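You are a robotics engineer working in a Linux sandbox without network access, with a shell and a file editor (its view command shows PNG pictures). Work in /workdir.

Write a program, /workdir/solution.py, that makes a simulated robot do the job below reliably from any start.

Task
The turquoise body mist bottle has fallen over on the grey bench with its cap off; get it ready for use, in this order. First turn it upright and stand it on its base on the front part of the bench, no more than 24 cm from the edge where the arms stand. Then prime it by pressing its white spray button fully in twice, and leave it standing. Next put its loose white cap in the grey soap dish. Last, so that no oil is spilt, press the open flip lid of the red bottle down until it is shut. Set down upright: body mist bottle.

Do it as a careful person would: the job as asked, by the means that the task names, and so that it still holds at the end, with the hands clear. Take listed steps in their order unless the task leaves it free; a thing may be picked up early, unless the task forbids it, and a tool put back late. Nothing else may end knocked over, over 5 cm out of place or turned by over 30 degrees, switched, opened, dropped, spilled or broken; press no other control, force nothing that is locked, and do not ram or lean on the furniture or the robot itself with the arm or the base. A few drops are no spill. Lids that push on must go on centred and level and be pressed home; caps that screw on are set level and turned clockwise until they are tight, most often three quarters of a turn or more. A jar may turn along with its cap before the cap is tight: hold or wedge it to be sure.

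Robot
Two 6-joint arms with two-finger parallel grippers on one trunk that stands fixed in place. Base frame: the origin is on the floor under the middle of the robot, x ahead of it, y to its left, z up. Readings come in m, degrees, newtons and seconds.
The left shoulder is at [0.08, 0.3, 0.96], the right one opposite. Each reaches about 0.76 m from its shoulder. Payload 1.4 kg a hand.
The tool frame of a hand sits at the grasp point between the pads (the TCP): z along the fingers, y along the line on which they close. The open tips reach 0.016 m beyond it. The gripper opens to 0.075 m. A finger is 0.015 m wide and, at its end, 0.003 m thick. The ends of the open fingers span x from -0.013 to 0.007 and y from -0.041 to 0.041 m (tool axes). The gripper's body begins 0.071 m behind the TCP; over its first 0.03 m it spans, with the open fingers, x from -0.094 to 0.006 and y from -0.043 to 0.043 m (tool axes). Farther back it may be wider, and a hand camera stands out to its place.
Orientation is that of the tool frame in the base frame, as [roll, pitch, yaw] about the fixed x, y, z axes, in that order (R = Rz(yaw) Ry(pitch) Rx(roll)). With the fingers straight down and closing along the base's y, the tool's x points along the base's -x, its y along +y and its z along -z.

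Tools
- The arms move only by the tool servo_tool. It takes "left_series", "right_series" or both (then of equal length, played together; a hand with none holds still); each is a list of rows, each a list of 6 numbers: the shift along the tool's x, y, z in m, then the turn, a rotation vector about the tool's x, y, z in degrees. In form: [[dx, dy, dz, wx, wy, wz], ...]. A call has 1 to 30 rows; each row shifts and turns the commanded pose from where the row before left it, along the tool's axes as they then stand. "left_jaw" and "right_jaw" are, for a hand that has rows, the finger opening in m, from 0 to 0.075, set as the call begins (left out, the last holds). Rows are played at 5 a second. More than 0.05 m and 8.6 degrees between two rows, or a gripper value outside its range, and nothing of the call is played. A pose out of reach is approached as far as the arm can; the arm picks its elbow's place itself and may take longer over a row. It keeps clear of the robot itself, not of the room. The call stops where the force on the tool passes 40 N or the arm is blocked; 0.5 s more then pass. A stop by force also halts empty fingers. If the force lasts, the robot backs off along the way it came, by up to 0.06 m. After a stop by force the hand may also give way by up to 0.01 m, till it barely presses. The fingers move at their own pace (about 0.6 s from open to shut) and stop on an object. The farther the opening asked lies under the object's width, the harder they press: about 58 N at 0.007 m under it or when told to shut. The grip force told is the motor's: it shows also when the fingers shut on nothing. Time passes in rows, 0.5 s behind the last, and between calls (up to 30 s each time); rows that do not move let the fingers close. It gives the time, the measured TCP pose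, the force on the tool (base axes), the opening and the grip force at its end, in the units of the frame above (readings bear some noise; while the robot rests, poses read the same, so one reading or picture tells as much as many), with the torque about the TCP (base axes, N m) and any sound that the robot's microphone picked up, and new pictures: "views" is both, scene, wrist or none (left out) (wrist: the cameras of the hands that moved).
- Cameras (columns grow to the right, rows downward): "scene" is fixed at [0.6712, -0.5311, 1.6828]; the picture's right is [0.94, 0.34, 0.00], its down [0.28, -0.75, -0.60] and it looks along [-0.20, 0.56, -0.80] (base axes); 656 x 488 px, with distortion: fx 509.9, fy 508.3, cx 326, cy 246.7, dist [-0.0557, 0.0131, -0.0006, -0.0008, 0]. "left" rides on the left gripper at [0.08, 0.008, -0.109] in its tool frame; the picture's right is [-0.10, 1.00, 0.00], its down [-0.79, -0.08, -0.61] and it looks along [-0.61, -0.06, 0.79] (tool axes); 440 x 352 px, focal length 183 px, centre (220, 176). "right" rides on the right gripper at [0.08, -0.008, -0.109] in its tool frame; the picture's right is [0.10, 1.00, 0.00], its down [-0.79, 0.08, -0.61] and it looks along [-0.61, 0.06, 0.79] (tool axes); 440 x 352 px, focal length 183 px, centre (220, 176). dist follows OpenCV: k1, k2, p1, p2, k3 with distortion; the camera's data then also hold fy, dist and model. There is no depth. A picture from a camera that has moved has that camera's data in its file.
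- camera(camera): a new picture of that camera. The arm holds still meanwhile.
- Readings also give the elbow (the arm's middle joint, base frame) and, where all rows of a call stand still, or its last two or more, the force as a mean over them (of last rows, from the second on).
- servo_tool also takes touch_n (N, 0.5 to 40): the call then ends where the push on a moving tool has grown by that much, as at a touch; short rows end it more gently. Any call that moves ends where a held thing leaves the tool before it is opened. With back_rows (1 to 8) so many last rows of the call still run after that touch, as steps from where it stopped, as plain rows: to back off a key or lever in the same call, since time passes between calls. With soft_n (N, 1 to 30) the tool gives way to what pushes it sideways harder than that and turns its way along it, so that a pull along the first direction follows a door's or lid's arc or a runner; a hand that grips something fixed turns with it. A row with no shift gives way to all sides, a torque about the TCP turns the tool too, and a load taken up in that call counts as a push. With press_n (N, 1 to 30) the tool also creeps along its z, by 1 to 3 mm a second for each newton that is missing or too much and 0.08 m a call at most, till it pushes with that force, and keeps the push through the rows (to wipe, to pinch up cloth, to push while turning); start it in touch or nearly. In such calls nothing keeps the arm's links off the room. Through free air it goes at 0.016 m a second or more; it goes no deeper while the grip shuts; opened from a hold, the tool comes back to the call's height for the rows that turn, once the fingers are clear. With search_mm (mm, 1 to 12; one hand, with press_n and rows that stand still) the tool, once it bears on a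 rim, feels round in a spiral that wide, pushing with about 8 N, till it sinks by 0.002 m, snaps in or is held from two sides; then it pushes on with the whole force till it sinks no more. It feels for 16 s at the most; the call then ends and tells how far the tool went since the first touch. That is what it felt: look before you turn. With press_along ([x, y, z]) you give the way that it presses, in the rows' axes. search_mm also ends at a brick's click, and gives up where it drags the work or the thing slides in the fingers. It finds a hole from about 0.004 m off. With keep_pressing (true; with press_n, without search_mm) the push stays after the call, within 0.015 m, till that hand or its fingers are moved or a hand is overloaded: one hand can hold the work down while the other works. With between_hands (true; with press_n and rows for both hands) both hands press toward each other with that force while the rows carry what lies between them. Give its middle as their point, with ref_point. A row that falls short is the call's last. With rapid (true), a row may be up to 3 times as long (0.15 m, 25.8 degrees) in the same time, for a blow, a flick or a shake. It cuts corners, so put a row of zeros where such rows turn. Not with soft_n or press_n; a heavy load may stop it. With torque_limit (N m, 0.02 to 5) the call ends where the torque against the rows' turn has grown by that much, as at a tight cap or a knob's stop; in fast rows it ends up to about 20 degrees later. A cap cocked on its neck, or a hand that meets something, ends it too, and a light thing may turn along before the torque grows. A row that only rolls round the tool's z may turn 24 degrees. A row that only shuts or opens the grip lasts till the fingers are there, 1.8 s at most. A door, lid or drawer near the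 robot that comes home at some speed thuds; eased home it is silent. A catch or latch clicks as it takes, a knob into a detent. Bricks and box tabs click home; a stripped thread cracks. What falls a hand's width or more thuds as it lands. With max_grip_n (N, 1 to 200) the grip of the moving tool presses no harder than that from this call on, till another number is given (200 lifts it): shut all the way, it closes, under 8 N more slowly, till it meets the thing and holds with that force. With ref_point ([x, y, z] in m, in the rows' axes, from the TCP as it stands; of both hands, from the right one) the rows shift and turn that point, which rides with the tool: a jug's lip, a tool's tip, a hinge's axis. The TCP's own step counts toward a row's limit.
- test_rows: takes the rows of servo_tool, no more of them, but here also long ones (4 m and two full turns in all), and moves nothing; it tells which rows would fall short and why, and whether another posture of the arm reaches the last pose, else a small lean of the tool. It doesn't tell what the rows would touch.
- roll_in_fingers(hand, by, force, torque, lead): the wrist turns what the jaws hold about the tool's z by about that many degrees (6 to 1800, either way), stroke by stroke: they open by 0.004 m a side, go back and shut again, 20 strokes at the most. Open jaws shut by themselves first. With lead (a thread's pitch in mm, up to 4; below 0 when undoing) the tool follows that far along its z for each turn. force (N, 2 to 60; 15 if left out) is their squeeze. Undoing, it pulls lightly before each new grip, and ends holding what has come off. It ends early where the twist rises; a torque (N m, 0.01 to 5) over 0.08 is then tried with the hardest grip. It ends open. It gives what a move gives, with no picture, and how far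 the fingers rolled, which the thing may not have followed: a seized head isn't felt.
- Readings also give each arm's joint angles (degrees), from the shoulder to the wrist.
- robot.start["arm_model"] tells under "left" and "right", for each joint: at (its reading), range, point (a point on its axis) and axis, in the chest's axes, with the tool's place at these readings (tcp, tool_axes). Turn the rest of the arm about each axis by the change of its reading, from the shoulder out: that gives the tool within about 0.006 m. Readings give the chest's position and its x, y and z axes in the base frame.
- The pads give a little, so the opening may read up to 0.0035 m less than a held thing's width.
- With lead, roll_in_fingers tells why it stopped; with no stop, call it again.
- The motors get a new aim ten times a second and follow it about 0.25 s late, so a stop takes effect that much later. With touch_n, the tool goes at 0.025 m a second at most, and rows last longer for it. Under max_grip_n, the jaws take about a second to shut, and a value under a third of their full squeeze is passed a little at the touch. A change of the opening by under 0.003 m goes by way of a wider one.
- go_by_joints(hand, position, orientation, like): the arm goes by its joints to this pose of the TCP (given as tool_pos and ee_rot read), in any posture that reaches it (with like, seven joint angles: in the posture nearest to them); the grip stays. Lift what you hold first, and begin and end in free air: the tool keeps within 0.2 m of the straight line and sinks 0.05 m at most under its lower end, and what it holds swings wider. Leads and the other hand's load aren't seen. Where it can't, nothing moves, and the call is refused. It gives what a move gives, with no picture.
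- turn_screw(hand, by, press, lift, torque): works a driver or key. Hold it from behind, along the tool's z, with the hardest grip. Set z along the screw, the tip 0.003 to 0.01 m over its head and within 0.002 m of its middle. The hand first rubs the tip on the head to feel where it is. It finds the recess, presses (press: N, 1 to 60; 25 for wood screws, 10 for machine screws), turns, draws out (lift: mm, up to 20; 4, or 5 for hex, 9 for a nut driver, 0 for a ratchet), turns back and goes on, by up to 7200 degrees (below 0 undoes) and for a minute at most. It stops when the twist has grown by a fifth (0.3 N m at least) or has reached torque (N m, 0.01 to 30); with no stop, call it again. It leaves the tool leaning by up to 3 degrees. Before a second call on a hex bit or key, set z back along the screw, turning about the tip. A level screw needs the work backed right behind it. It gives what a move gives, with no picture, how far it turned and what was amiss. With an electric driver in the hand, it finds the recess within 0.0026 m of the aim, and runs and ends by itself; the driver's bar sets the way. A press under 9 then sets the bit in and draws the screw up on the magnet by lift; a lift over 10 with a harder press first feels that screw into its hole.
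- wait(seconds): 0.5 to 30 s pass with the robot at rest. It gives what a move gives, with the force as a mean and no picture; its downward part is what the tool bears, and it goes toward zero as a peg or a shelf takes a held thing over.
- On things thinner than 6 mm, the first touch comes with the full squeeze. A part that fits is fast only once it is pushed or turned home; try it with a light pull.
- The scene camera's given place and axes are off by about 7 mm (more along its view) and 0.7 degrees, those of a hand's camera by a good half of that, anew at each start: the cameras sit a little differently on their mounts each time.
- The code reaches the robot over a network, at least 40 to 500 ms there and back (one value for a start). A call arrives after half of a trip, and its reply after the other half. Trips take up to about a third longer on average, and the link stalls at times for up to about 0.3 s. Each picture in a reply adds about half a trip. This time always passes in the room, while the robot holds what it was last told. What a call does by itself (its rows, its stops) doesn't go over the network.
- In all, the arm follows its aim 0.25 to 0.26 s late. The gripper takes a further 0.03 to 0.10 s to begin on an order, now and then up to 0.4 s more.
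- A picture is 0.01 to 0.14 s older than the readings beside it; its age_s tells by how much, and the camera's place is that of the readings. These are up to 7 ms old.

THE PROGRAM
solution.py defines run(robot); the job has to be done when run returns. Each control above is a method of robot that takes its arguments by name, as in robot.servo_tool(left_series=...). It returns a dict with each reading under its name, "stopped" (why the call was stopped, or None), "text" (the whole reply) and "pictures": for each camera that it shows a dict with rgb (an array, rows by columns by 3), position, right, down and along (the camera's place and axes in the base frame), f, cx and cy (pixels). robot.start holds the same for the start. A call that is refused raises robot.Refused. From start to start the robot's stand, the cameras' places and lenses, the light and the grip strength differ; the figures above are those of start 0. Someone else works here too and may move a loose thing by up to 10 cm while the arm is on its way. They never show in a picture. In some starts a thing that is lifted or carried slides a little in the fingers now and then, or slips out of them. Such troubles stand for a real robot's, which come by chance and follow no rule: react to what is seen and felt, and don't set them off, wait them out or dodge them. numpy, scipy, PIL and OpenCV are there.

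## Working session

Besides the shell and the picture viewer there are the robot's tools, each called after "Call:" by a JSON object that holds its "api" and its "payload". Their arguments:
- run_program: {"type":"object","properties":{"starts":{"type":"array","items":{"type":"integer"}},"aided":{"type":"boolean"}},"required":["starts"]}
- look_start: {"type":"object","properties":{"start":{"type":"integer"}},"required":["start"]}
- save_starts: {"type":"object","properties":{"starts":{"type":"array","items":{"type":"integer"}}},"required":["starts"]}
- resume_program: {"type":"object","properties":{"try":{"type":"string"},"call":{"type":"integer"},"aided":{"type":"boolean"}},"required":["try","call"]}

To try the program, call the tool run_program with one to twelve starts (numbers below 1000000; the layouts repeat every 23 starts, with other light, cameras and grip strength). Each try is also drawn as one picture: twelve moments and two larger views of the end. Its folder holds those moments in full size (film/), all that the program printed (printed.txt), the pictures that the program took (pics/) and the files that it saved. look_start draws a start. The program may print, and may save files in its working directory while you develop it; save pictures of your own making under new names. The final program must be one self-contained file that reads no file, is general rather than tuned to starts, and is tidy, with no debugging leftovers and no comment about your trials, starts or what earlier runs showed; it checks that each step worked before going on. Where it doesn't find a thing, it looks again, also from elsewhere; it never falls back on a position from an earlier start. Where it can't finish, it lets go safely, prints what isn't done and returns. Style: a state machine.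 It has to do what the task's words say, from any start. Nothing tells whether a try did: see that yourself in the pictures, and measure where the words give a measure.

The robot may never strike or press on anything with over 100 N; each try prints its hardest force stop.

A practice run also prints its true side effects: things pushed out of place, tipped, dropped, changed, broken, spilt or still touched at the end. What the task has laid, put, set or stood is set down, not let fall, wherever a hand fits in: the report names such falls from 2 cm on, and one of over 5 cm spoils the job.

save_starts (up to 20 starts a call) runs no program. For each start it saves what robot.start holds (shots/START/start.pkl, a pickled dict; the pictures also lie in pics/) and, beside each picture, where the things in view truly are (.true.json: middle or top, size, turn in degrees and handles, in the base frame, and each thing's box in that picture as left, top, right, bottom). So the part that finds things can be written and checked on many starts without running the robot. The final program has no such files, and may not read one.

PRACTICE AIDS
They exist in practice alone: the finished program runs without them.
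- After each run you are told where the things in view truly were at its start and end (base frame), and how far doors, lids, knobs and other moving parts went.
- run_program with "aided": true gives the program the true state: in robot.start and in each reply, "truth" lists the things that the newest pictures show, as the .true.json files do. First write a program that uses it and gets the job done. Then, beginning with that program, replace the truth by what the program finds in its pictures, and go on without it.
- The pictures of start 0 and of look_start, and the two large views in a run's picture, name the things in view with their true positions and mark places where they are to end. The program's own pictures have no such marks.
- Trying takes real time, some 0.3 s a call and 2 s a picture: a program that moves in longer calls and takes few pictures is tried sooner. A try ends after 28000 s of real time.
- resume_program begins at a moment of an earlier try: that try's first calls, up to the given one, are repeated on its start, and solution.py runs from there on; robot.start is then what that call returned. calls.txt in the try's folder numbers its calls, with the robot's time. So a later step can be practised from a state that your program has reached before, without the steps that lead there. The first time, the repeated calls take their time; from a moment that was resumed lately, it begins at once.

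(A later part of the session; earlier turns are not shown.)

```bash
cd /workdir; cat dev/p0_head.py dev/p1_geo.py dev/p4_arm.py
```

```text
"""Stand the body mist bottle up, prime it, put its cap in the soap dish and shut the oil's lid.

The scene camera finds the things roughly. Each hand then places them against its own fingers by
fitting their outlines in its camera's picture. The arms are soft, so moves are planned in joint
space with the joints' friction allowed for, and pushes are made by leading the joints.
Lengths are in metres and angles in degrees, except for joint angles, which are in radians.
"""
from collections import Counter, namedtuple
from copy import copy
from itertools import product, takewhile

import cv2
import numpy as np
from scipy.spatial.transform import Rotation

BENCH_Z = 0.85
UP = np.array([0.0, 0.0, 1.0])


# ---------------------------------------------------------------- geometry

class Pose(namedtuple("Pose", "p R")):
    """A place and a rotation matrix."""

    def at(self, points):
        """Points of this frame, seen from outside."""
        return np.asarray(points, float) @ self.R.T + self.p

    def local(self, points):
        """Outside points, seen from this frame."""
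        return (np.asarray(points, float) - self.p) @ self.R

    def __matmul__(self, other):
        return Pose(self.at(other.p), self.R @ other.R)

    def inverse(self):
        return Pose(-self.p @ self.R, self.R.T)

    def shifted(self, by):
        return Pose(self.p + by, self.R)

    def toward(self, other, share):
        turn = rot(share * rotvec(other.R @ self.R.T))
        return Pose(self.p + share * (other.p - self.p), turn @ self.R)


ORIGIN = Pose(np.zeros(3), np.eye(3))


def norm(v):
    return float(np.linalg.norm(v))


def unit(v):
    v = np.asarray(v, float)
    return v / np.maximum(np.linalg.norm(v, axis=-1, keepdims=True), 1e-12)


def rot(vector):
    return Rotation.from_rotvec(vector).as_matrix()


def rotvec(R):
    return Rotation.from_matrix(R).as_rotvec()


def turn_between(a, b):
    """The least rotation that takes direction a to direction b."""
    axis = np.cross(a, b)
    return rot(unit(axis) * np.arctan2(norm(axis), np.dot(a, b)))


def angle_between(a, b):
    return float(np.degrees(np.arctan2(norm(np.cross(a, b)), np.dot(a, b))))


def azimuth_of(v):
    return float(np.degrees(np.arctan2(v[1], v[0])))


def heading(azimuth):
    return np.array([np.cos(np.radians(azimuth)), np.sin(np.radians(azimuth)), 0.0])


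def axes(azimuth, tilt=0.0, roll=0.0):
    """Axes whose z leans from straight up toward the azimuth, rolled about that z."""
    return Rotation.from_euler("ZYZ", [azimuth, tilt, roll], degrees=True).as_matrix()


def tool_axes(azimuth, tilt, roll=0.0):
    """Axes of a hand whose fingers lean from straight down toward the azimuth."""
    return axes(azimuth, 180.0 - tilt, roll)


def grid(*ranges):
    return np.array(list(product(*ranges)), float)


def span(half, step):
    count = int(round(half / step))
    return np.arange(-count, count + 1) * step


# ---------------------------------------------------------------- the arms

JOINTS = [0, 1, 3, 4, 5, 6]
STIFFNESS = np.array([80.0, 80.0, 80.0, 10.0, 10.0, 10.0])     # N m per radian
FRICTION = np.radians([0.3, 0.21, 0.37, 0.33, 0.25, 0.3])       # lead that keeps a joint going
LOADED = np.radians([0.0, 0.9, 0.0, 0.0, 0.0, 0.0])             # more of it for each metre of reach
BACKLASH = np.radians(0.14)                                     # of the swing, to either side
RUN_UP = np.radians([0.35, 0.45, 0.55, 0.7, 0.7, 0.7])          # least turn that a joint makes truly
MOST_BIAS = np.radians(2.2)                                     # of a joint's standing error
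WIDE_OPEN = 0.075
FINGERTIP = np.array([0.0065, 0.0, 0.016])                      # the shut tips' lower corner
UNDERSIDE = np.array([0.008, 0.0, 0.001])                       # where they are laid on a lid

# Balls that fill a hand, as x, y, z and radius in its tool frame; a finger's y starts at its pad.
FINGER_BALLS = np.array([
    (0.004, 0.002, 0.013, 0.003), (-0.005, 0.002, 0.012, 0.003), (0.003, 0.003, 0.002, 0.004),
    (-0.011, 0.003, 0.003, 0.004), (0.002, 0.004, -0.012, 0.005), (-0.02, 0.004, -0.012, 0.005),
    (-0.002, 0.008, -0.03, 0.009), (-0.027, 0.008, -0.03, 0.009), (-0.009, 0.014, -0.052, 0.016),
    (-0.038, 0.014, -0.052, 0.016)])
PALM_BALLS = np.array([(x, y, -0.095, 0.03) for x in (-0.02, -0.068) for y in (-0.025, 0.025)]
                      + [(-0.044, 0, -0.14, 0.045), (0.04, 0, -0.125, 0.015),
                         (0.08, 0, -0.118, 0.018)])


class Setback(Exception):
    """A step has not gone as planned."""


class Fingers:
    """The outline of the open fingers, as their own camera sees it."""

    INNER = [(0.0041, 0.0136), (-0.0036, 0.014), (-0.0101, 0.008), (-0.0236, -0.0095),
             (-0.034, -0.0275)]
    OUTER = [(0.0004, 0.0149), (0.0027, 0.0138), (0.0074, -0.0122), (0.0148, -0.0296),
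             (0.0199, -0.042)]

    def __init__(self, gap):
        self.groups = []
        shares = np.linspace(0.1, 0.9, 5)[:, None]
        for side in (-1, 1):
            inner = np.array([(x, side * gap / 2, z) for x, z in self.INNER])
            outer = np.array([(0.006, side * (gap / 2 + y), z) for y, z in self.OUTER])
            for corners, outward in ((inner, (-1.0, 0.0, 1.0)), (outer, (0.0, side, 0.6))):
                self.groups += [(a + shares * (b - a), np.tile(b - a, (5, 1)),
                                 np.tile(outward, (5, 1)), "dark")
                                for a, b in zip(corners, corners[1:])]

    def edges(self, _eye):
        return self.groups


def finger_balls(gap):
    one = FINGER_BALLS + [0, gap / 2, 0, 0]
    return np.r_[one, one * [1, -1, 1, 1]]


def turn_about(axis, a, b):
    """The angle about an axis that takes a to b, in radians."""
    return np.arctan2(axis @ np.cross(a, b), a @ b - (a @ axis) * (b @ axis))


class Chain:
    """The kinematics of one arm: a swing, three pitch joints, a yaw and a roll."""

    def __init__(self, start, side):
        model = start["arm_model"][side]
        chest = Pose(np.array(start["chest position"], float), np.array(start["chest axes"], float).T)
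        tool = Rotation.from_matrix(np.transpose(model["tool_axes"])).as_matrix()
        self.zero = np.radians(model["at"])[JOINTS]
        self.low, self.high = np.radians(model["range"])[JOINTS].T
        self.axis = unit(np.array(model["axis"])[JOINTS] @ chest.R.T)
        self.point = chest.at(np.array(model["point"])[JOINTS])
        self.tool = chest @ Pose(np.array(model["tcp"], float), tool)
        self.wrist = self.point[5] + self.axis[5] * (self.axis[5] @ (self.point[4] - self.point[5]))

    def frames(self, q):
        """The tool's pose, and each joint's axis and a point on it."""
        motion, joint_axes, points = ORIGIN, [], []
        for axis, point, turn in zip(self.axis, self.point, rot(self.axis * (q - self.zero)[:, None])):
            joint_axes.append(motion.R @ axis)
            points.append(motion.at(point))
            motion = motion @ Pose(point - turn @ point, turn)
        return motion @ self.tool, np.array(joint_axes), np.array(points)

    def pose(self, q):
        return self.frames(q)[0]

    def angles(self, pose):
        """The joint angles for a tool pose; the arm is stretched where that is out of reach."""
        axis, point, normal = self.axis, self.point, self.axis[1]
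        motion = pose @ self.tool.inverse()
        wrist = motion.at(self.wrist) - point[0]
        swing = turn_about(axis[0], self.wrist - point[0], wrist)
        back = rot(-swing * axis[0])
        R, wrist = back @ motion.R, point[0] + back @ wrist
        pointing = R @ axis[5]
        ahead, across = unit(axis[5] - normal * (normal @ axis[5])), np.clip(pointing @ normal, -1, 1)
        yaw = turn_about(axis[4], axis[5], across * normal + np.sqrt(1 - across ** 2) * ahead)
        pitch = turn_about(normal, ahead, pointing)
        pitched = rot(pitch * normal)
        roll = turn_about(axis[5], axis[4], (pitched @ rot(yaw * axis[4])).T @ R @ axis[4])
        upper, fore = point[2] - point[1], point[3] - point[2]
        reach = wrist - pitched @ (self.wrist - point[3]) - point[1]
        cosine = (reach @ reach - upper @ upper - fore @ fore) / (2 * norm(upper) * norm(fore))
        elbow = np.arccos(np.clip(cosine, -1, 1)) - turn_about(normal, upper, fore)
        shoulder = turn_about(normal, upper + rot(elbow * normal) @ fore, reach)
        q = self.zero + [swing, shoulder, elbow, pitch - shoulder - elbow, yaw, roll]
        return (q + np.pi) % (2 * np.pi) - np.pi

    def slack(self, q):
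        """How many degrees a posture keeps from a stretched elbow."""
        upper, fore = np.diff(self.point[1:4], axis=0)
        return float(np.degrees(turn_about(self.axis[1], upper, fore) + q[2] - self.zero[2] - 0.2))

    def margin(self, q):
        """How many degrees a posture keeps from the joints' limits and from a stretched elbow."""
        return min(float(np.degrees(np.minimum(q - self.low, self.high - q).min())), self.slack(q))

    def eased(self, pose):
        """The joint angles for a pose, with the hand leant outward about its tips if that is too far."""
        tip, sideways, options = pose.at(FINGERTIP), unit(np.cross(pose.p - self.point[0], UP)), []
        for lean in np.radians(np.arange(0, 10.1, 0.25)):
            R = rot(lean * sideways) @ pose.R
            options.append(self.angles(Pose(tip - R @ FINGERTIP, R)))
            if self.slack(options[-1]) > 9:
                break
        return max(options, key=self.slack)

    def friction(self, q):
        return FRICTION + LOADED * norm((self.pose(q).p - self.point[1])[:2])

    def lead(self, q, force):
        """By how much the joints must be led to push down with a force at the fingertips."""
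        tool, joint_axes, points = self.frames(q)
        return np.cross(joint_axes, tool.at(FINGERTIP) - points) @ (-force * UP) / STIFFNESS

    def give(self, q):
        """How far the tool must be led for each newton of such a push."""
        return norm(self.pose(q + self.lead(q, 1.0)).p - self.pose(q).p)

    def balls(self, q, gap):
        """Balls that fill the hand and the arm, as rows of x, y, z and radius."""
        tool, _, points = self.frames(q)
        links = np.r_[np.linspace(points[1], points[2], 5), np.linspace(points[2], points[3], 5)[1:],
                      points[4:]]
        return np.r_[placed(np.r_[finger_balls(gap), PALM_BALLS], tool),
                     np.c_[links, np.full(len(links), 0.042)]]

    def bend(self, start, end):
        """Postures on the straight way between two, in joint space."""
        move = self.pose(start).inverse() @ self.pose(end)
        count = max(np.degrees(np.abs(end - start)).max() / 4.5, norm(move.p) / 0.025,
                    np.degrees(norm(rotvec(move.R))) / 6.0, 1.0)
        return list(np.linspace(start, end, int(np.ceil(count)) + 1)[1:])

    def line(self, start, end, step=0.012):
        """Postures that take the tool straight from one pose to another."""
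        turn = rotvec(end.R @ start.R.T)
        count = int(np.ceil(max(norm(end.p - start.p) / step, np.degrees(norm(turn)) / 3.0, 1.0)))
        return [self.eased(start.toward(end, share)) for share in np.arange(1, count + 1) / count]


class Arm:
    """One arm: its readings, its commanded posture and its camera."""

    def __init__(self, robot, side):
        self.robot, self.side = robot, side
        self.chain = Chain(robot.start, side)
        self.swing = np.radians(robot.start[side + "_joint angles"][0])
        self.read(robot.start)
        self.goal = self.aim = self.q
        self.bias, self.samples = np.zeros(6), 0
        self.clicks = 0
        self.mount = self.find_mount(robot.start["pictures"][side])

    def read(self, reply):
        """Take the readings in; the arm trails the motor of its swing by the backlash."""
        turn = Rotation.from_euler("xyz", reply[self.side + "_ee_rot"], degrees=True)
        pose = Pose(np.array(reply[self.side + "_tool_pos"], float), turn.as_matrix())
        motor, base = self.chain.angles(pose)[0], self.chain.point[0]
        self.swing = np.clip(self.swing, motor - BACKLASH, motor + BACKLASH)
        self.pose = Pose(base, rot((self.swing - motor) * self.chain.axis[0])) @ pose.shifted(-base)
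        self.q = self.chain.angles(self.pose)
        self.posture = [float(angle) for angle in reply[self.side + "_joint angles"]]
        self.gap = reply[self.side + "_finger_gap"]

    def find_mount(self, picture):
        """The camera's pose in the tool frame, set right by where it sees the fingers."""
        given = self.pose.inverse() @ camera_frame(picture)
        view, fingers = View(picture, given), [Fingers(self.gap)]
        shifts = grid(span(0.012, 0.0015), span(0.012, 0.0015), span(0.015, 0.003)) @ given.R.T
        _, rough = best_shifts(view, fingers, ORIGIN, shifts)[0]
        found = fit(view, fingers, rough, (0.004,) * 3 + (0.01, 0.01, 0.3), frame=given.R)
        return found.pose.inverse() @ given if found.support > 0.5 else given

    def view(self):
        """A new picture from the hand's camera, with the gripper masked."""
        picture = self.robot.camera(camera=self.side)["pictures"][self.side]
        finger = np.array([(0.007, 0, 0.018), (-0.013, 0, 0.018), (0.007, 0.004, 0.018),
                           (0.007, 0.03, -0.06), (0.007, 0, -0.07), (-0.06, 0, -0.07),
                           (-0.06, 0.03, -0.07)]) + [0, self.gap / 2, 0]
        palm = grid((0.008, -0.09), (-0.06, 0.06), (-0.058, -0.14))
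        hidden = [self.pose.at(corners) for corners in (finger, finger * [1, -1, 1], palm)]
        return View(picture, self.pose @ self.mount, hidden)

    def azimuth_to(self, point):
        return azimuth_of(point - self.chain.point[0])

    def play(self, aims, jaw=None, **options):
        """Command these joint angles, about one a row, and wait for the arm to come to rest."""
        if jaw is not None:
            options[self.side + "_jaw"] = jaw
        aims = np.clip(aims, self.chain.low + 0.02, self.chain.high - 0.02)
        aims = [q for a, b in zip([self.aim, *aims], aims) for q in self.chain.bend(a, b)]
        for first in range(0, len(aims), 30):
            batch = aims[first:first + 30]
            poses = [self.chain.pose(q) for q in [self.aim] + batch]
            rows = [np.r_[a.local(b.p), np.degrees(rotvec(a.R.T @ b.R))].tolist()
                    for a, b in zip(poses, poses[1:])]
            reply = self.robot.servo_tool(**{self.side + "_series": rows}, **options)
            for swing in (np.array(batch) - self.bias)[:, 0]:
                self.swing = np.clip(self.swing, swing - 1.2 * FRICTION[0], swing + 1.2 * FRICTION[0])
            self.read(reply)
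            self.clicks += "click" in str(reply.get("heard"))
            self.aim = batch[-1]
            if reply["stopped"] or "out of reach" in reply["text"]:
                self.anchor()
                raise Setback(f"the {self.side} arm was stopped: {reply['stopped'] or 'out of reach'}")

    def anchor(self):
        """Command the pose that the arm has, so that later rows start from a known one."""
        self.goal = self.aim = self.q
        turn = Rotation.from_matrix(self.pose.R).as_euler("xyz", degrees=True)
        self.read(self.robot.go_by_joints(hand=self.side, position=self.pose.p.tolist(),
                                          orientation=turn.tolist(), like=self.posture))

    def follow(self, path, free=True, **options):
        """Go through these postures, each joint led by its friction and its standing error.

        The way ends gently. In free air the standing error is learnt from where it ends.
        """
        path = [self.goal, *path]
        path[-1:] = [path[-1] + share * (path[-2] - path[-1]) for share in (0.5, 0.25, 0.1, 0.0)]
        friction = self.chain.friction(path[-1])
        drag = np.clip(self.aim - self.q - self.bias, -friction, friction)
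        one_way, aims = np.zeros(6), []
        for q, step in zip(path[1:], np.diff(path, axis=0)):
            drag = np.clip(drag + 8 * step, -friction, friction)
            one_way = np.where(step * one_way < 0, step, one_way + step)
            aims.append(q + self.bias + drag)
        self.goal = path[-1]
        self.play(aims + aims[-1:], **options)
        if free:
            lead = self.aim - self.q
            self.learn(np.where(np.abs(one_way) > 0.7 * RUN_UP, lead - drag,
                                np.clip(self.bias, lead - friction, lead + friction)))

    def learn(self, shown):
        """Learn from the standing error that a move has shown.

        A free arm sags. Where it stays well above its aim, it bears on something and shows nothing.
        """
        miss = norm(self.pose.p - self.chain.pose(self.goal).p)
        if miss > 0.035:
            self.follow([self.q], free=False)
            raise Setback(f"the {self.side} arm was held back")
        self.samples = self.samples + 1 if miss < 0.014 else 1
        bias = self.bias + (shown - self.bias) * np.clip(1.5 / self.samples, 0.3, 0.95)
        if self.chain.pose(self.q + bias).p[2] > self.chain.pose(self.q).p[2] - 0.006:
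            self.bias = np.clip(bias, -MOST_BIAS, MOST_BIAS)

    def settle(self, pose, onward, within=0.0015):
        """Come to a pose again from a little behind it, while it is missed by too much."""
        q = self.chain.eased(pose)
        pose = self.chain.pose(q)
        way = q - self.chain.angles(pose.shifted(-0.005 * onward))
        way = np.where(way < 0, -1, 1) * np.maximum(np.abs(way), RUN_UP)
        for attempt in range(3):
            if norm(self.pose.p - pose.p) < within * (1 + attempt / 4):
                break
            self.follow([q - share * way for share in (1.0, 1.0, 1.0, 0.85, 0.7, 0.55, 0.4, 0.0)])

    def glide(self, pose, step=0.012, **options):
        """Go straight to a pose."""
        path = self.chain.line(self.chain.pose(self.goal), pose, step)
        if min(map(self.chain.margin, path)) < min(-3.0, self.chain.margin(self.q)):
            raise Setback(f"the {self.side} arm cannot reach that far")
        self.follow(path, **options)

    def trace(self, poses):
        """Go through these poses, in touch with something."""
        self.follow([self.chain.eased(pose) for pose in poses], free=False)

    def draw_back(self, shift):
        """Shift the hand by as much of this as is within reach."""
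        least = min(1.0, self.chain.margin(self.q))
        path = list(takewhile(lambda q: self.chain.margin(q) >= least,
                              self.chain.line(self.pose, self.pose.shifted(shift), 0.008)))
        if path:
            self.follow(path)

    def grip(self, jaw, force=200):
        """Set the fingers while the arm holds still; its standing error is then learnt anew."""
        self.samples = 0
        self.play([self.aim] * 6, jaw, max_grip_n=force)

    def relax(self):
        """Stop pressing on what the hand has met."""
        self.goal = self.q
        self.play([self.q + self.bias] * 2)

    def lower(self, most, step):
        """Go down in short steps until the hand stays behind; tell whether it did."""
        start = self.pose
        for depth in np.arange(step, most, step):
            self.glide(start.shifted(-depth * UP), free=False)
            if self.pose.p[2] - (start.p[2] - depth) > 1.6 * step:
                return True
        return False

    def push(self, rest, forces):
        """Lead the joints beyond the aim at rest to push with these forces; return where the tips are."""
        self.play([rest + self.chain.lead(rest, force) for force in [*forces, forces[-1]]])
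        return self.pose.at(FINGERTIP)
```

```bash
cd /workdir; cat dev/p5_plan.py; cat dev/tail.py; cat sm.py; cat dg.sh
```

```text
# ---------------------------------------------------------------- planning

STANDOFF = 0.09         # from where a hand first looks at what it is to take
HOVER = 0.035           # the height of a carried thing over the place where it is to go
EASY_REACH = 0.48       # from its shoulder, within which an arm presses stiffly
PRESS_STANDOFF = 0.06   # from where it first looks at what it is to press
PRESS_WAIT = 0.016      # how high the fingers wait over it
LID_JAW = 0.005         # an opening that makes the fingers' underside wider
PRESS_FORCE = 20.0      # N on the spray button
MOST_LEAD = 0.1         # a call that ends with the arm led farther counts as blocked
LID_FORCE = 6.0         # N on the lid, at the most


# How a hand is to meet a thing: its tool's poses in the thing's frame, at first and at last, and
# its opening.
Plan = namedtuple("Plan", "arm standoff tool jaw")


def plan_of(arm, pose, standoff, tool, jaw):
    return Plan(arm, pose.inverse() @ standoff, pose.inverse() @ tool, jaw)


def aimed(plan, sighting, share):
    """The tool's pose at this share of the way from its standoff to the thing as it is now seen."""
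    pose = Pose(np.zeros(3), levelled(sighting).R)
    pose = pose.shifted(sighting.pose.at(plan.tool.p) - pose.at(plan.tool.p))
    return pose @ plan.standoff.toward(plan.tool, share)


class Room:
    """What is known to stand on the bench."""

    def __init__(self):
        self.edge, self.level = None, BENCH_Z
        self.offset = np.zeros(3)
        self.things = {}
        self.clutter = np.zeros((0, 4))

    def note_clutter(self, view):
        points = grid(np.arange(self.edge + 0.03, 1.0, 0.025), span(0.6, 0.025), [BENCH_Z + 0.03])
        pixels = view.project(points)
        found = points[is_clutter(view.colours(pixels)) & view.sees(pixels)]
        self.clutter = np.c_[found - 0.01 * UP, np.full(len(found), 0.03)]

    def shift(self, by):
        """Move all that is known toward where a hand finds it, as far as the cameras may differ."""
        by = np.clip(self.offset + by, -0.03, 0.03) - self.offset
        self.edge, self.level, self.offset = self.edge + by[0], self.level + by[2], self.offset + by
        self.clutter = self.clutter + [*by, 0]
        self.things = {name: seen._replace(pose=seen.pose.shifted(by))
                       for name, seen in self.things.items()}

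    def obstacles(self, *but):
        left_out = [thing.name for thing in but]
        return np.concatenate([self.clutter] + [placed(seen.thing.balls, seen.pose)
                              for name, seen in self.things.items() if name not in left_out])

    def over_bench(self, balls):
        before, above = self.edge - balls[:, 0], balls[:, 2] - self.level
        apart = np.where(before < 0, above, np.hypot(before, np.maximum(above, 0)))
        return float(min(np.min(apart - balls[:, 3]), np.min(0.66 - np.abs(balls[:, 1]) - balls[:, 3])))


def gap_between(balls, others):
    if not len(others):
        return 1.0
    apart = np.linalg.norm(balls[:, None, :3] - others[None, :, :3], axis=-1)
    return float(np.min(apart - balls[:, 3:] - others[:, 3]))


def cost_of(option):
    return option[0]


def backed(pose, by):
    return pose.shifted(-by * pose.R[:, 2])


def route(arm, goal, room, obstacles, gap):
    """A way for an empty hand to a posture: the first that keeps clear, else the clearest."""
    chain = arm.chain

    def clearance(q):
        balls = chain.balls(q, gap)
        return min(room.over_bench(balls), gap_between(balls, obstacles))

    def detours(q):
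        pose = chain.pose(q)
        inward = -heading(arm.azimuth_to(pose.p))
        shifts = [0.05 * UP, 0.12 * UP, 0.08 * inward + 0.04 * UP, 0.15 * inward + 0.04 * UP,
                  0.12 * inward + 0.15 * UP, 0.25 * inward + 0.15 * UP]
        near = [chain.angles(pose.shifted(shift)) for shift in shifts]
        return [[]] + [[q] for q in near if chain.margin(q) > 3]

    enough = min(0.04, clearance(arm.q) - 0.002, clearance(goal) - 0.002)
    best, most = None, -1.0
    options = sorted(product(enumerate(detours(arm.q)), enumerate(detours(goal))),
                     key=lambda pair: pair[0][0] + pair[1][0])
    for (_, out), (_, back) in options:
        stops = [arm.q] + out + back + [goal]
        path = [q for a, b in zip(stops, stops[1:]) for q in chain.bend(a, b)]
        least = min(map(clearance, path))
        if least > most:
            best, most = path, least
        if least >= enough:
            break
    if most < min(0.005, enough):
        raise Setback(f"the {arm.side} arm finds no clear way")
    return best


def strain(chain, postures, gap, room, obstacles):
    """How near these postures come to the joints' limits and to other things; None if too near."""
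    margin = min(map(chain.margin, postures))
    if margin < 5:
        return None
    balls = np.concatenate([chain.balls(q, gap) for q in postures])
    clear = gap_between(balls, obstacles)
    if room.over_bench(balls) < 0.0 or clear < 0.004:
        return None
    return max(0.0, 20 - margin) / 10 + max(0.0, 0.035 - clear) / 0.008


def unrest(arm, q):
    """The cost of changing the arm's posture for this one."""
    return 0.5 * norm(q - arm.q)


def jaw_for(thing):
    return min(WIDE_OPEN, 2 * thing.radius + 0.032)


def squeezed(pose, tool):
    """The pose in the tool frame that a thing on the bench takes when the pads close on it."""
    axis, across = pose.R[:, 2], tool.R[:, 1]
    square = unit(np.cross(UP, across) if abs(axis[2]) < 0.5 else axis - across * (across @ axis))
    turn = turn_between(axis, square * np.sign(square @ axis))
    hold = tool.inverse() @ Pose(tool.p + turn @ (pose.p - tool.p), turn @ pose.R)
    return hold.shifted([0, -hold.p[1], 0])


def ways_to_take(arm, sighting, awkward):
    """Groups of tool poses, with their costs, that leave a thing alike in the hand.

    An awkward way leans over a lying thing's side or closes askew, and so reaches farther.
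    """
    thing, pose = sighting.thing, sighting.pose
    if is_upright(sighting):
        point, radial = pose.at([0, 0, 0.075 if thing is MIST else 0.033]), arm.azimuth_to(pose.p)
        for tilt, roll in product(range(20, 81, 10), (0, 180)):
            yield [(abs(tilt - 50) / 20 + abs(swing) / 30 + roll / 120,
                    Pose(point, tool_axes(radial + swing, tilt, roll))) for swing in span(75, 15)]
        return
    heights = (0.075, 0.095, 0.11, 0.045) if thing is MIST else (0.025,)
    slants = grid(span(30, 10), span(24, 12)) if awkward else [(0, 0)]
    for (rank, height), lean, roll in product(enumerate(heights), span(50, 5 + 5 * awkward), (0, 180)):
        group = []
        for twist, skew in slants:
            over = rot(np.radians(twist) * pose.R[:, 2])
            R = axes(skew) @ over @ tool_axes(azimuth_of(-pose.R[:, 2]), lean, roll)
            rise = 0.001 + 0.0002 * abs(twist) + (0.002 if thing is CAP else 0.0)
            group.append((rank + abs(lean - 35) / 15 + abs(twist) / 10 + abs(skew) / 10,
                          Pose(pose.at([0, 0, height]) + rise * over @ UP, R)))
        yield group


def opening_for(sighting, tool):
    """The opening with which the fingers pass both the thing and the bench, if there is one."""
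    thing, pose = sighting.thing, sighting.pose
    floor = pose.p[2] - sighting.stance.lift
    for jaw in np.arange(jaw_for(thing), 2 * thing.radius + 0.01, -0.004):
        balls = placed(finger_balls(jaw), tool)
        if np.min(balls[:, 2] - balls[:, 3]) > floor + 0.002:
            beside = np.linalg.norm(pose.local(balls[:, :3])[:, :2], axis=1) - balls[:, 3]
            return jaw if beside.min() > thing.radius + 0.004 else None
    return None


def grips(arm, sighting, room, awkward):
    """The ways in which this arm can take a thing: their costs, tool poses and openings."""
    chain, obstacles = arm.chain, room.obstacles(sighting.thing)
    own = placed(sighting.thing.balls, sighting.pose)
    for group in ways_to_take(arm, sighting, awkward):
        options = []
        for cost, tool in group:
            jaw = chain.margin(chain.angles(tool)) > 5 and opening_for(sighting, tool)
            if jaw and gap_between(placed(PALM_BALLS, tool), own) > 0.008:
                postures = [chain.angles(pose) for pose in (tool, backed(tool, 0.04),
                            backed(tool, STANDOFF), tool.shifted(HOVER * UP))]
                effort = strain(chain, postures, jaw, room, obstacles)
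                if effort is not None:
                    reach = norm((tool.p - chain.point[0])[:2])
                    options.append((cost + effort + 5 * reach + unrest(arm, postures[2]), tool, jaw))
        if options:
            yield min(options, key=cost_of)


def carry_path(arm, start, goal, thing, hold, room):
    """A way for a held thing between two postures, as low over the bench as keeps it clear."""
    chain, obstacles = arm.chain, room.obstacles(thing)

    def balls(q):
        load = placed(thing.balls, chain.pose(q) @ hold)
        return np.r_[chain.balls(q, 2 * thing.radius), load]

    enough = min([0.02] + [gap_between(balls(q), obstacles) - 0.002 for q in (start, goal)])
    for height in (HOVER, 0.05, 0.08, 0.14, 0.24):
        stops = [start]
        for q in [start] + chain.bend(start, goal):
            rise = height - np.min(balls(q) @ [0, 0, 1, -1] - room.level)
            stops.append(chain.angles(chain.pose(q).shifted(rise * UP)))
        stops.append(goal)
        path = [q for a, b in zip(stops, stops[1:]) for q in chain.bend(a, b)]
        if all(chain.margin(q) > 3 and gap_between(balls(q), obstacles) >= enough for q in path):
            return path
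    return None


def withdrawn(tool):
    """Where a hand goes after it has let a thing go."""
    return backed(tool, 0.06).shifted(0.01 * UP)


def release_jaw(thing, pose):
    return jaw_for(thing) if pose.R[2, 2] > 0.7 else 2 * thing.radius + 0.012


def delivery(arm, start, thing, hold, goals, room):
    """The easiest of the goals (cost, the thing's pose) for a held thing, with the way there."""
    chain, options = arm.chain, []
    obstacles = room.obstacles(thing, DISH) if thing is CAP else room.obstacles(thing)
    for cost, goal in sorted(goals, key=cost_of):
        tool = goal @ hold.inverse()
        if tool.R[2, 2] > 0.6 or len(options) >= 60:
            continue
        down = chain.angles(tool)
        if chain.margin(down) > 5:
            postures = [chain.angles(tool.shifted(HOVER * UP)), down, chain.angles(withdrawn(tool))]
            effort = strain(chain, postures, release_jaw(thing, goal), room, obstacles)
            if effort is not None:
                options.append((cost + effort + 0.3 * norm(down - start), postures[0], goal))
    for _, over, goal in sorted(options, key=cost_of)[:6]:
        path = carry_path(arm, start, over, thing, hold, room)
        if path:
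            return goal, path
    return None


def free_spots(arm, room, depths, step, clear):
    """Bare places on the bench before this arm, these far from the edge, with their cost."""
    obstacles, base = room.obstacles(MIST), arm.chain.point[0]
    for depth, aside in product(depths, span(0.15, step)):
        spot = np.array([room.edge + depth, base[1] + aside, room.level])
        if gap_between(np.array([[*spot, 0.0]]), obstacles) > clear:
            yield 20 * max(norm((spot - base)[:2]), EASY_REACH) - 3 * depth, spot


def standing_goals(arm, room):
    return [(cost, Pose(spot, axes(spin)))
            for cost, spot in free_spots(arm, room, (0.065, 0.08, 0.10, 0.13), 0.03, 0.09)
            for spin in range(0, 360, 10)]


def lying_goals(arm, room):
    """Places to lay the bottle that are nearer, or turn its button more toward the arm."""
    def hardness(pose):
        toward = (arm.chain.point[0] - pose.at([0, 0, 0.08])) * [1, 1, 0]
        return 20 * norm(toward) + angle_between(pose.R[:, 2], toward) / 30

    now, goals = hardness(room.things[MIST.name].pose), []
    for (_, spot), azimuth in product(free_spots(arm, room, (0.08, 0.11), 0.075, 0.12), span(170, 17)):
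        start = spot + MIST_RADIUS * UP - 0.08 * heading(180 + azimuth)
        cost = hardness(Pose(start, axes(180 + azimuth, 90)))
        if cost < now - 0.7:
            goals += [(cost, Pose(start, axes(180 + azimuth, 90, roll))) for roll in range(0, 360, 10)]
    return goals


def dish_goals(_arm, room):
    """Poses of the cap on the soap, standing or lying as it was found."""
    cap, dish = room.things[CAP.name], room.things[DISH.name]
    rest = dish.pose.at([0, 0, SOAP_TOP])
    turns = [axes(spin) @ cap.pose.R for spin in range(0, 360, 10)]
    if is_upright(cap):
        return [(0.0, Pose(rest, R)) for R in turns]
    return [(2 * abs(R[:, 2] @ dish.pose.R[:, 0]),
             Pose(rest + CAP_RADIUS * UP - R[:, 2] * CAP_HEIGHT / 2, R)) for R in turns]


def plan_pick(arms, sighting, choices, room):
    """The best way to take a thing to the first of these kinds of goals that can be reached.

    Some reach is kept spare, since a goal may turn out to be farther than it was seen.
    """
    thing, pose = sighting.thing, levelled(sighting)
    sighting = sighting._replace(pose=pose)
    for goals_for, spare, awkward in product(choices, (0.025, 0.008), (False, True)):
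        options = [(*grip, arm) for arm in arms for grip in grips(arm, sighting, room, awkward)]
        goals = {arm: [(cost, goal.shifted(spare * heading(arm.azimuth_to(goal.p))))
                       for cost, goal in goals_for(arm, room)] for arm in arms}
        for _, tool, jaw, arm in sorted(options, key=cost_of)[:30]:
            lifted = arm.chain.angles(tool.shifted(HOVER * UP))
            if delivery(arm, lifted, thing, squeezed(pose, tool), goals[arm], room):
                return plan_of(arm, pose, backed(tool, STANDOFF), tool, jaw)
    raise Setback(f"no hand can take the {thing.name} to its place")


def plan_press(arms, bottle, room):
    """The way to have the fingertips just over the spray button that presses most stiffly."""
    pose = levelled(bottle, MIST_HEIGHT)
    button, obstacles, options = pose.at(MIST_HEIGHT * UP), room.obstacles(MIST), []
    for arm, tilt in product(arms, range(28, 66)):
        chain, azimuth = arm.chain, arm.azimuth_to(button)
        R = tool_axes(azimuth, tilt)
        tool = Pose(button - R @ FINGERTIP, R)
        q, over = chain.angles(tool), tool.shifted(PRESS_WAIT * UP)
        standoff = backed(Pose(over.p, tool_axes(azimuth, tilt + 9)), PRESS_STANDOFF)
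        led = q + chain.lead(q, PRESS_FORCE)
        postures = [q, chain.angles(over), chain.angles(standoff)]
        effort = strain(chain, postures, 0.0, room, obstacles)
        if effort is not None and min(map(chain.margin, postures + [led])) > 12:
            options.append((2000 * chain.give(q) + 0.3 * effort, arm, standoff, over))
    if not options:
        raise Setback("no hand can reach the spray button")
    _, arm, standoff, over = min(options, key=cost_of)
    return plan_of(arm, pose, standoff, over, 0.0)


def lid_corner(opening):
    """The lid's outer front corner, in the red bottle's frame."""
    return HINGE + rot([-np.radians(opening), 0, 0]) @ [0.0, -0.0295, LID_THICKNESS]


def lid_path(opening):
    """The way of the fingers on the lid. Nearly shut, its hinge is not seen: its middle is pressed."""
    if opening > 10:
        return [lid_corner(angle) for angle in np.linspace(opening, 0, 13)]
    return np.linspace([0, 0, lid_corner(opening)[2]], [0, 0, lid_corner(0)[2]], 13)


def plan_lid(arms, bottle, room):
    """The best way to hold nearly level fingers over the lid, if it can be from its hinge's side."""
    pose, options = levelled(bottle, HINGE[2]), []
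    obstacles, own = room.obstacles(OIL), placed(OIL.balls, pose)
    for arm, tilt, swing in product(arms, range(60, 87, 5), span(30, 10)):
        R = tool_axes(arm.azimuth_to(pose.p) + swing, tilt)
        over, shut = (Pose(pose.at(point) - R @ UNDERSIDE, R)
                      for point in (lid_corner(60) + PRESS_WAIT * UP, lid_corner(0)))
        postures = [arm.chain.angles(tool) for tool in (over, shut, backed(over, PRESS_STANDOFF))]
        effort = strain(arm.chain, postures, LID_JAW, room, obstacles)
        if effort is not None and gap_between(placed(PALM_BALLS, shut), own) > 0.01:
            crossing = R[:, 2] @ pose.R[:, 1]
            cost = abs(tilt - 80) / 8 + abs(swing) / 30 + 3 * min(abs(crossing + 0.7), 1.0)
            options.append((cost + effort, arm, over))
    if not options:
        raise Setback("no hand can reach the lid")
    _, arm, over = min(options, key=cost_of)
    return plan_of(arm, pose, backed(over, PRESS_STANDOFF), over, LID_JAW)


# ---- dev only
import pickle as _pk, time as _tm
np.set_printoptions(precision=4, suppress=True, linewidth=200)
_F = open('dbg.txt', 'w'); _print = print
def _p(*a): _print(*a, file=_F, flush=True)
def print(*a): _print(*a); _p('!!', *a)
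_LOG = []; _T = {}; _VIEWS = []
_N = {MIST.name: 'body mist bottle', CAP.name: 'spray cap', DISH.name: 'soap dish', OIL.name: 'hair oil bottle'}
def _truth(r):
    for t in r.get('truth') or []: _T[t['name']] = t
def _brief():
    o = ''
    for k, n in (('M', 'body mist bottle'), ('C', 'spray cap'), ('R', 'hair oil bottle'), ('D', 'soap dish')):
        if n in _T: o += ' %s%s t%s' % (k, [round(1000 * x) for x in _T[n]['centre']], _T[n].get('tilt'))
    for k, n in (('b', 'body mist spray button'), ('l', 'hair oil flip lid')):
        if n in _T: o += ' %s=%s' % (k, _T[n].get('now'))
    return o.replace(', ', ',')
class _Proxy:
    def __init__(s, r): s.r = r; s.start = r.start; s.Refused = r.Refused; s.n = 0; _truth(r.start)
    def __getattr__(s, name):
        def call(**k):
            import sys
            f = sys._getframe(1); chain = []
            while f and f.f_code.co_name != '_run': chain.append(f.f_code.co_name); f = f.f_back
            r = getattr(s.r, name)(**k); s.n += 1; _truth(r)
            where = '/'.join([c for c in chain[::-1] if c not in ('play', 'follow', 'w', 'run')])
            _LOG.append((s.n, where, name, k, {a: b for a, b in r.items() if a != 'pictures'}, dict(_T)))
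            if name == 'servo_tool':
                side = 'left' if 'left_series' in k else 'right'
                _p('%3d t%.0f %s %s n%d %s g%.1f %s %s|%s' % (s.n, r['t'], where, side[0], len(k[side + '_series']), np.round(np.array(r[side + '_tool_pos']) * 1000, 1), 1000 * r[side + '_finger_gap'], r.get('heard') or '', r['stopped'] or '', _brief()))
            elif name == 'camera': _P[0] = (s.n, r['pictures']); _PICS[s.n] = r['pictures']
            return r
        return call
_P = [None]; _PICS = {}
def _say(tag, s):
    t = _T.get(_N[s.thing.name]); e = ''
    if t:
        c = s.pose.at([0, 0, {MIST.name: .081, CAP.name: .0245, DISH.name: .012, OIL.name: .0815}[s.thing.name]]); e = np.round((c - t['centre']) * 1000, 1)
    _p('    %s %s st%d sup%.2f seen%.2f p%s tilt%.1f az%.0f err%s' % (tag, s.thing.name, [x is s.stance for x in s.thing.stances].index(True), s.support, s.seen, np.round(s.pose.p * 1000), angle_between(s.pose.R[:, 2], UP), azimuth_of(s.pose.R[:, 2 if s.stance.tilt else 0]), e))
def _rec(tag, view, s, before=None):
    _VIEWS.append(dict(tag=tag, n=_P[0][0], pic=list(_P[0][1].values())[0], frame=tuple(view.frame), free=view.free, thing=s.thing.name, stance=[x is s.stance for x in s.thing.stances].index(True), pose=tuple(s.pose), sup=s.support, before=before and tuple(before.pose), truth=dict(_T)))
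_track, _held, _search, _follow = track, track_held, search, Arm.follow
def track(view, s, reach):
    o = _track(view, s, reach); _say('track', o); _rec('track', view, o, s); return o
def track_held(view, s, tool):
    o = _held(view, s, tool); _say('held', o); _rec('held', view, o, s)
    _p('      slid', np.round((tool.local(o.pose.p) - tool.local(s.pose.p)) * 1000, 1), 'swung %.1f' % angle_between(o.pose.R[:, 2], s.pose.R[:, 2])); return o
def search(view, thing, loose=False):
    o = _search(view, thing, loose)
    if o: _say('search', o[0]); _rec('search', view, o[0])
    return o
def w(self, path, free=True, **k):
    _follow(self, path, free, **k)
    _p('      miss', np.round((self.pose.p - self.chain.pose(path[-1]).p) * 1000, 1), 'dq', np.round(np.degrees(self.q - path[-1]), 2), 'bias', np.round(np.degrees(self.bias), 2))
Arm.follow = w
_lo, _hs = lid_opening, hinge_seen
def lid_opening(view, b):
    o = _lo(view, b); _p('    opening', o[0], 'corner', np.round(o[1].at(lid_corner(o[0])) * 1000, 1)); return o
def hinge_seen(view, p):
    o = _hs(view, p); _p('    hinge', np.round(o * 1000, 1)); _rec('hinge', view, Sighting(OIL, OIL.stances[0], p.shifted(o - p.at(HINGE)), 0, 0)); return o
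_ONLY = ONLY_STEPS
if _ONLY:
    _steps = Job.steps
    Job.steps = lambda s: [x for i, x in enumerate(_steps(s)) if i in _ONLY]
_run0 = run
_as = Job.after_setback
def _as2(s):
    import sys, traceback
    if not isinstance(sys.exc_info()[1], Setback): _print(traceback.format_exc())
    return _as(s)
Job.after_setback = _as2
def _run(robot):
    try: _run0(_Proxy(robot))
    finally: _pk.dump((_LOG, _VIEWS, robot.start, _PICS), open('log.pkl', 'wb')); _p('cpu', _tm.process_time())
run = _run
#!/usr/bin/env python3
"""sm.py NNN : one summary per start of an aided run"""
import sys,glob,pickle,re,numpy as np
for d in sorted(glob.glob('/workdir/runs/%s_*'%sys.argv[1])):
    L,V,st,P=pickle.load(open(d+'/log.pkl','rb')); o=[]; mt=0; rt=0; b=[]; lid=[]
    for n,where,name,k,r,T in L:
        M=T.get('body mist bottle',{}); R=T.get('hair oil bottle',{})
        if 'prime' in where: mt=max(mt,M.get('tilt',0))
        if 'shut_lid' in where: rt=max(rt,R.get('tilt',0))
        if 'press_button/push' in where: b.append('%.1f%s'%(1000*T.get('body mist spray button',{}).get('now',0),'c' if r.get('heard') else ''))
        if where.endswith('press_button'): b.append('|')
        if name=='servo_tool' and ('fold_lid' in where or 'press_lid' in where): lid.append('%.0f%s%s'%(T.get('hair oil flip lid',{}).get('now',-1),'^'*R.get('tilt',0),'c' if r.get('heard') else ''))
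        if where.endswith('let_go/grip'):
            nm='spray cap' if 'cap' in where else 'body mist bottle'; A=prev.get(nm); B=T.get(nm)
            if A and B: o.append('%s rel t%s->t%s d%s'%(nm[:5],A['tilt'],B['tilt'],np.round((np.array(B['centre'])-A['centre'])*1000).astype(int).tolist()))
        prev=T
    C=T.get('spray cap'); D=T.get('soap dish')
    sup=[v['sup'] for v in V if v['tag']=='track']
    print(d[14:],'; '.join(o),'| cap-dish',C and D and np.round((np.array(C['centre'])-D['centre'])*1000).astype(int).tolist(),'| btn',' '.join(b),'mt',mt,'| lid',' '.join(lid),'rt',rt,'| minsup %.2f'%min(sup or [0]))
#!/bin/bash
# dg.sh run [keep letters]  compact debug
K=${2:-MCRD}
python3 - "$1" "$K" <<'P'
import sys,re
K=sys.argv[2]; out=[]
for l in open(sys.argv[1]+'/dbg.txt'):
    l=l.rstrip()
    for k in 'MCRD':
        if k not in K: l=re.sub(r' %s\[[-0-9,]*\] t\S+'%k,'',l)
    if 'M' not in K: l=re.sub(r' b=\S+','',l)
    if 'R' not in K: l=re.sub(r' l=\S+','',l)
    if l.startswith('      miss'):
        out[-1]+=' '+(l if 'q' in K else l.split(' dq')[0]).strip(); continue
    out.append(l)
print('\n'.join(re.sub(r' +',' ',x).replace('[ ','[') for x in out))
P
```

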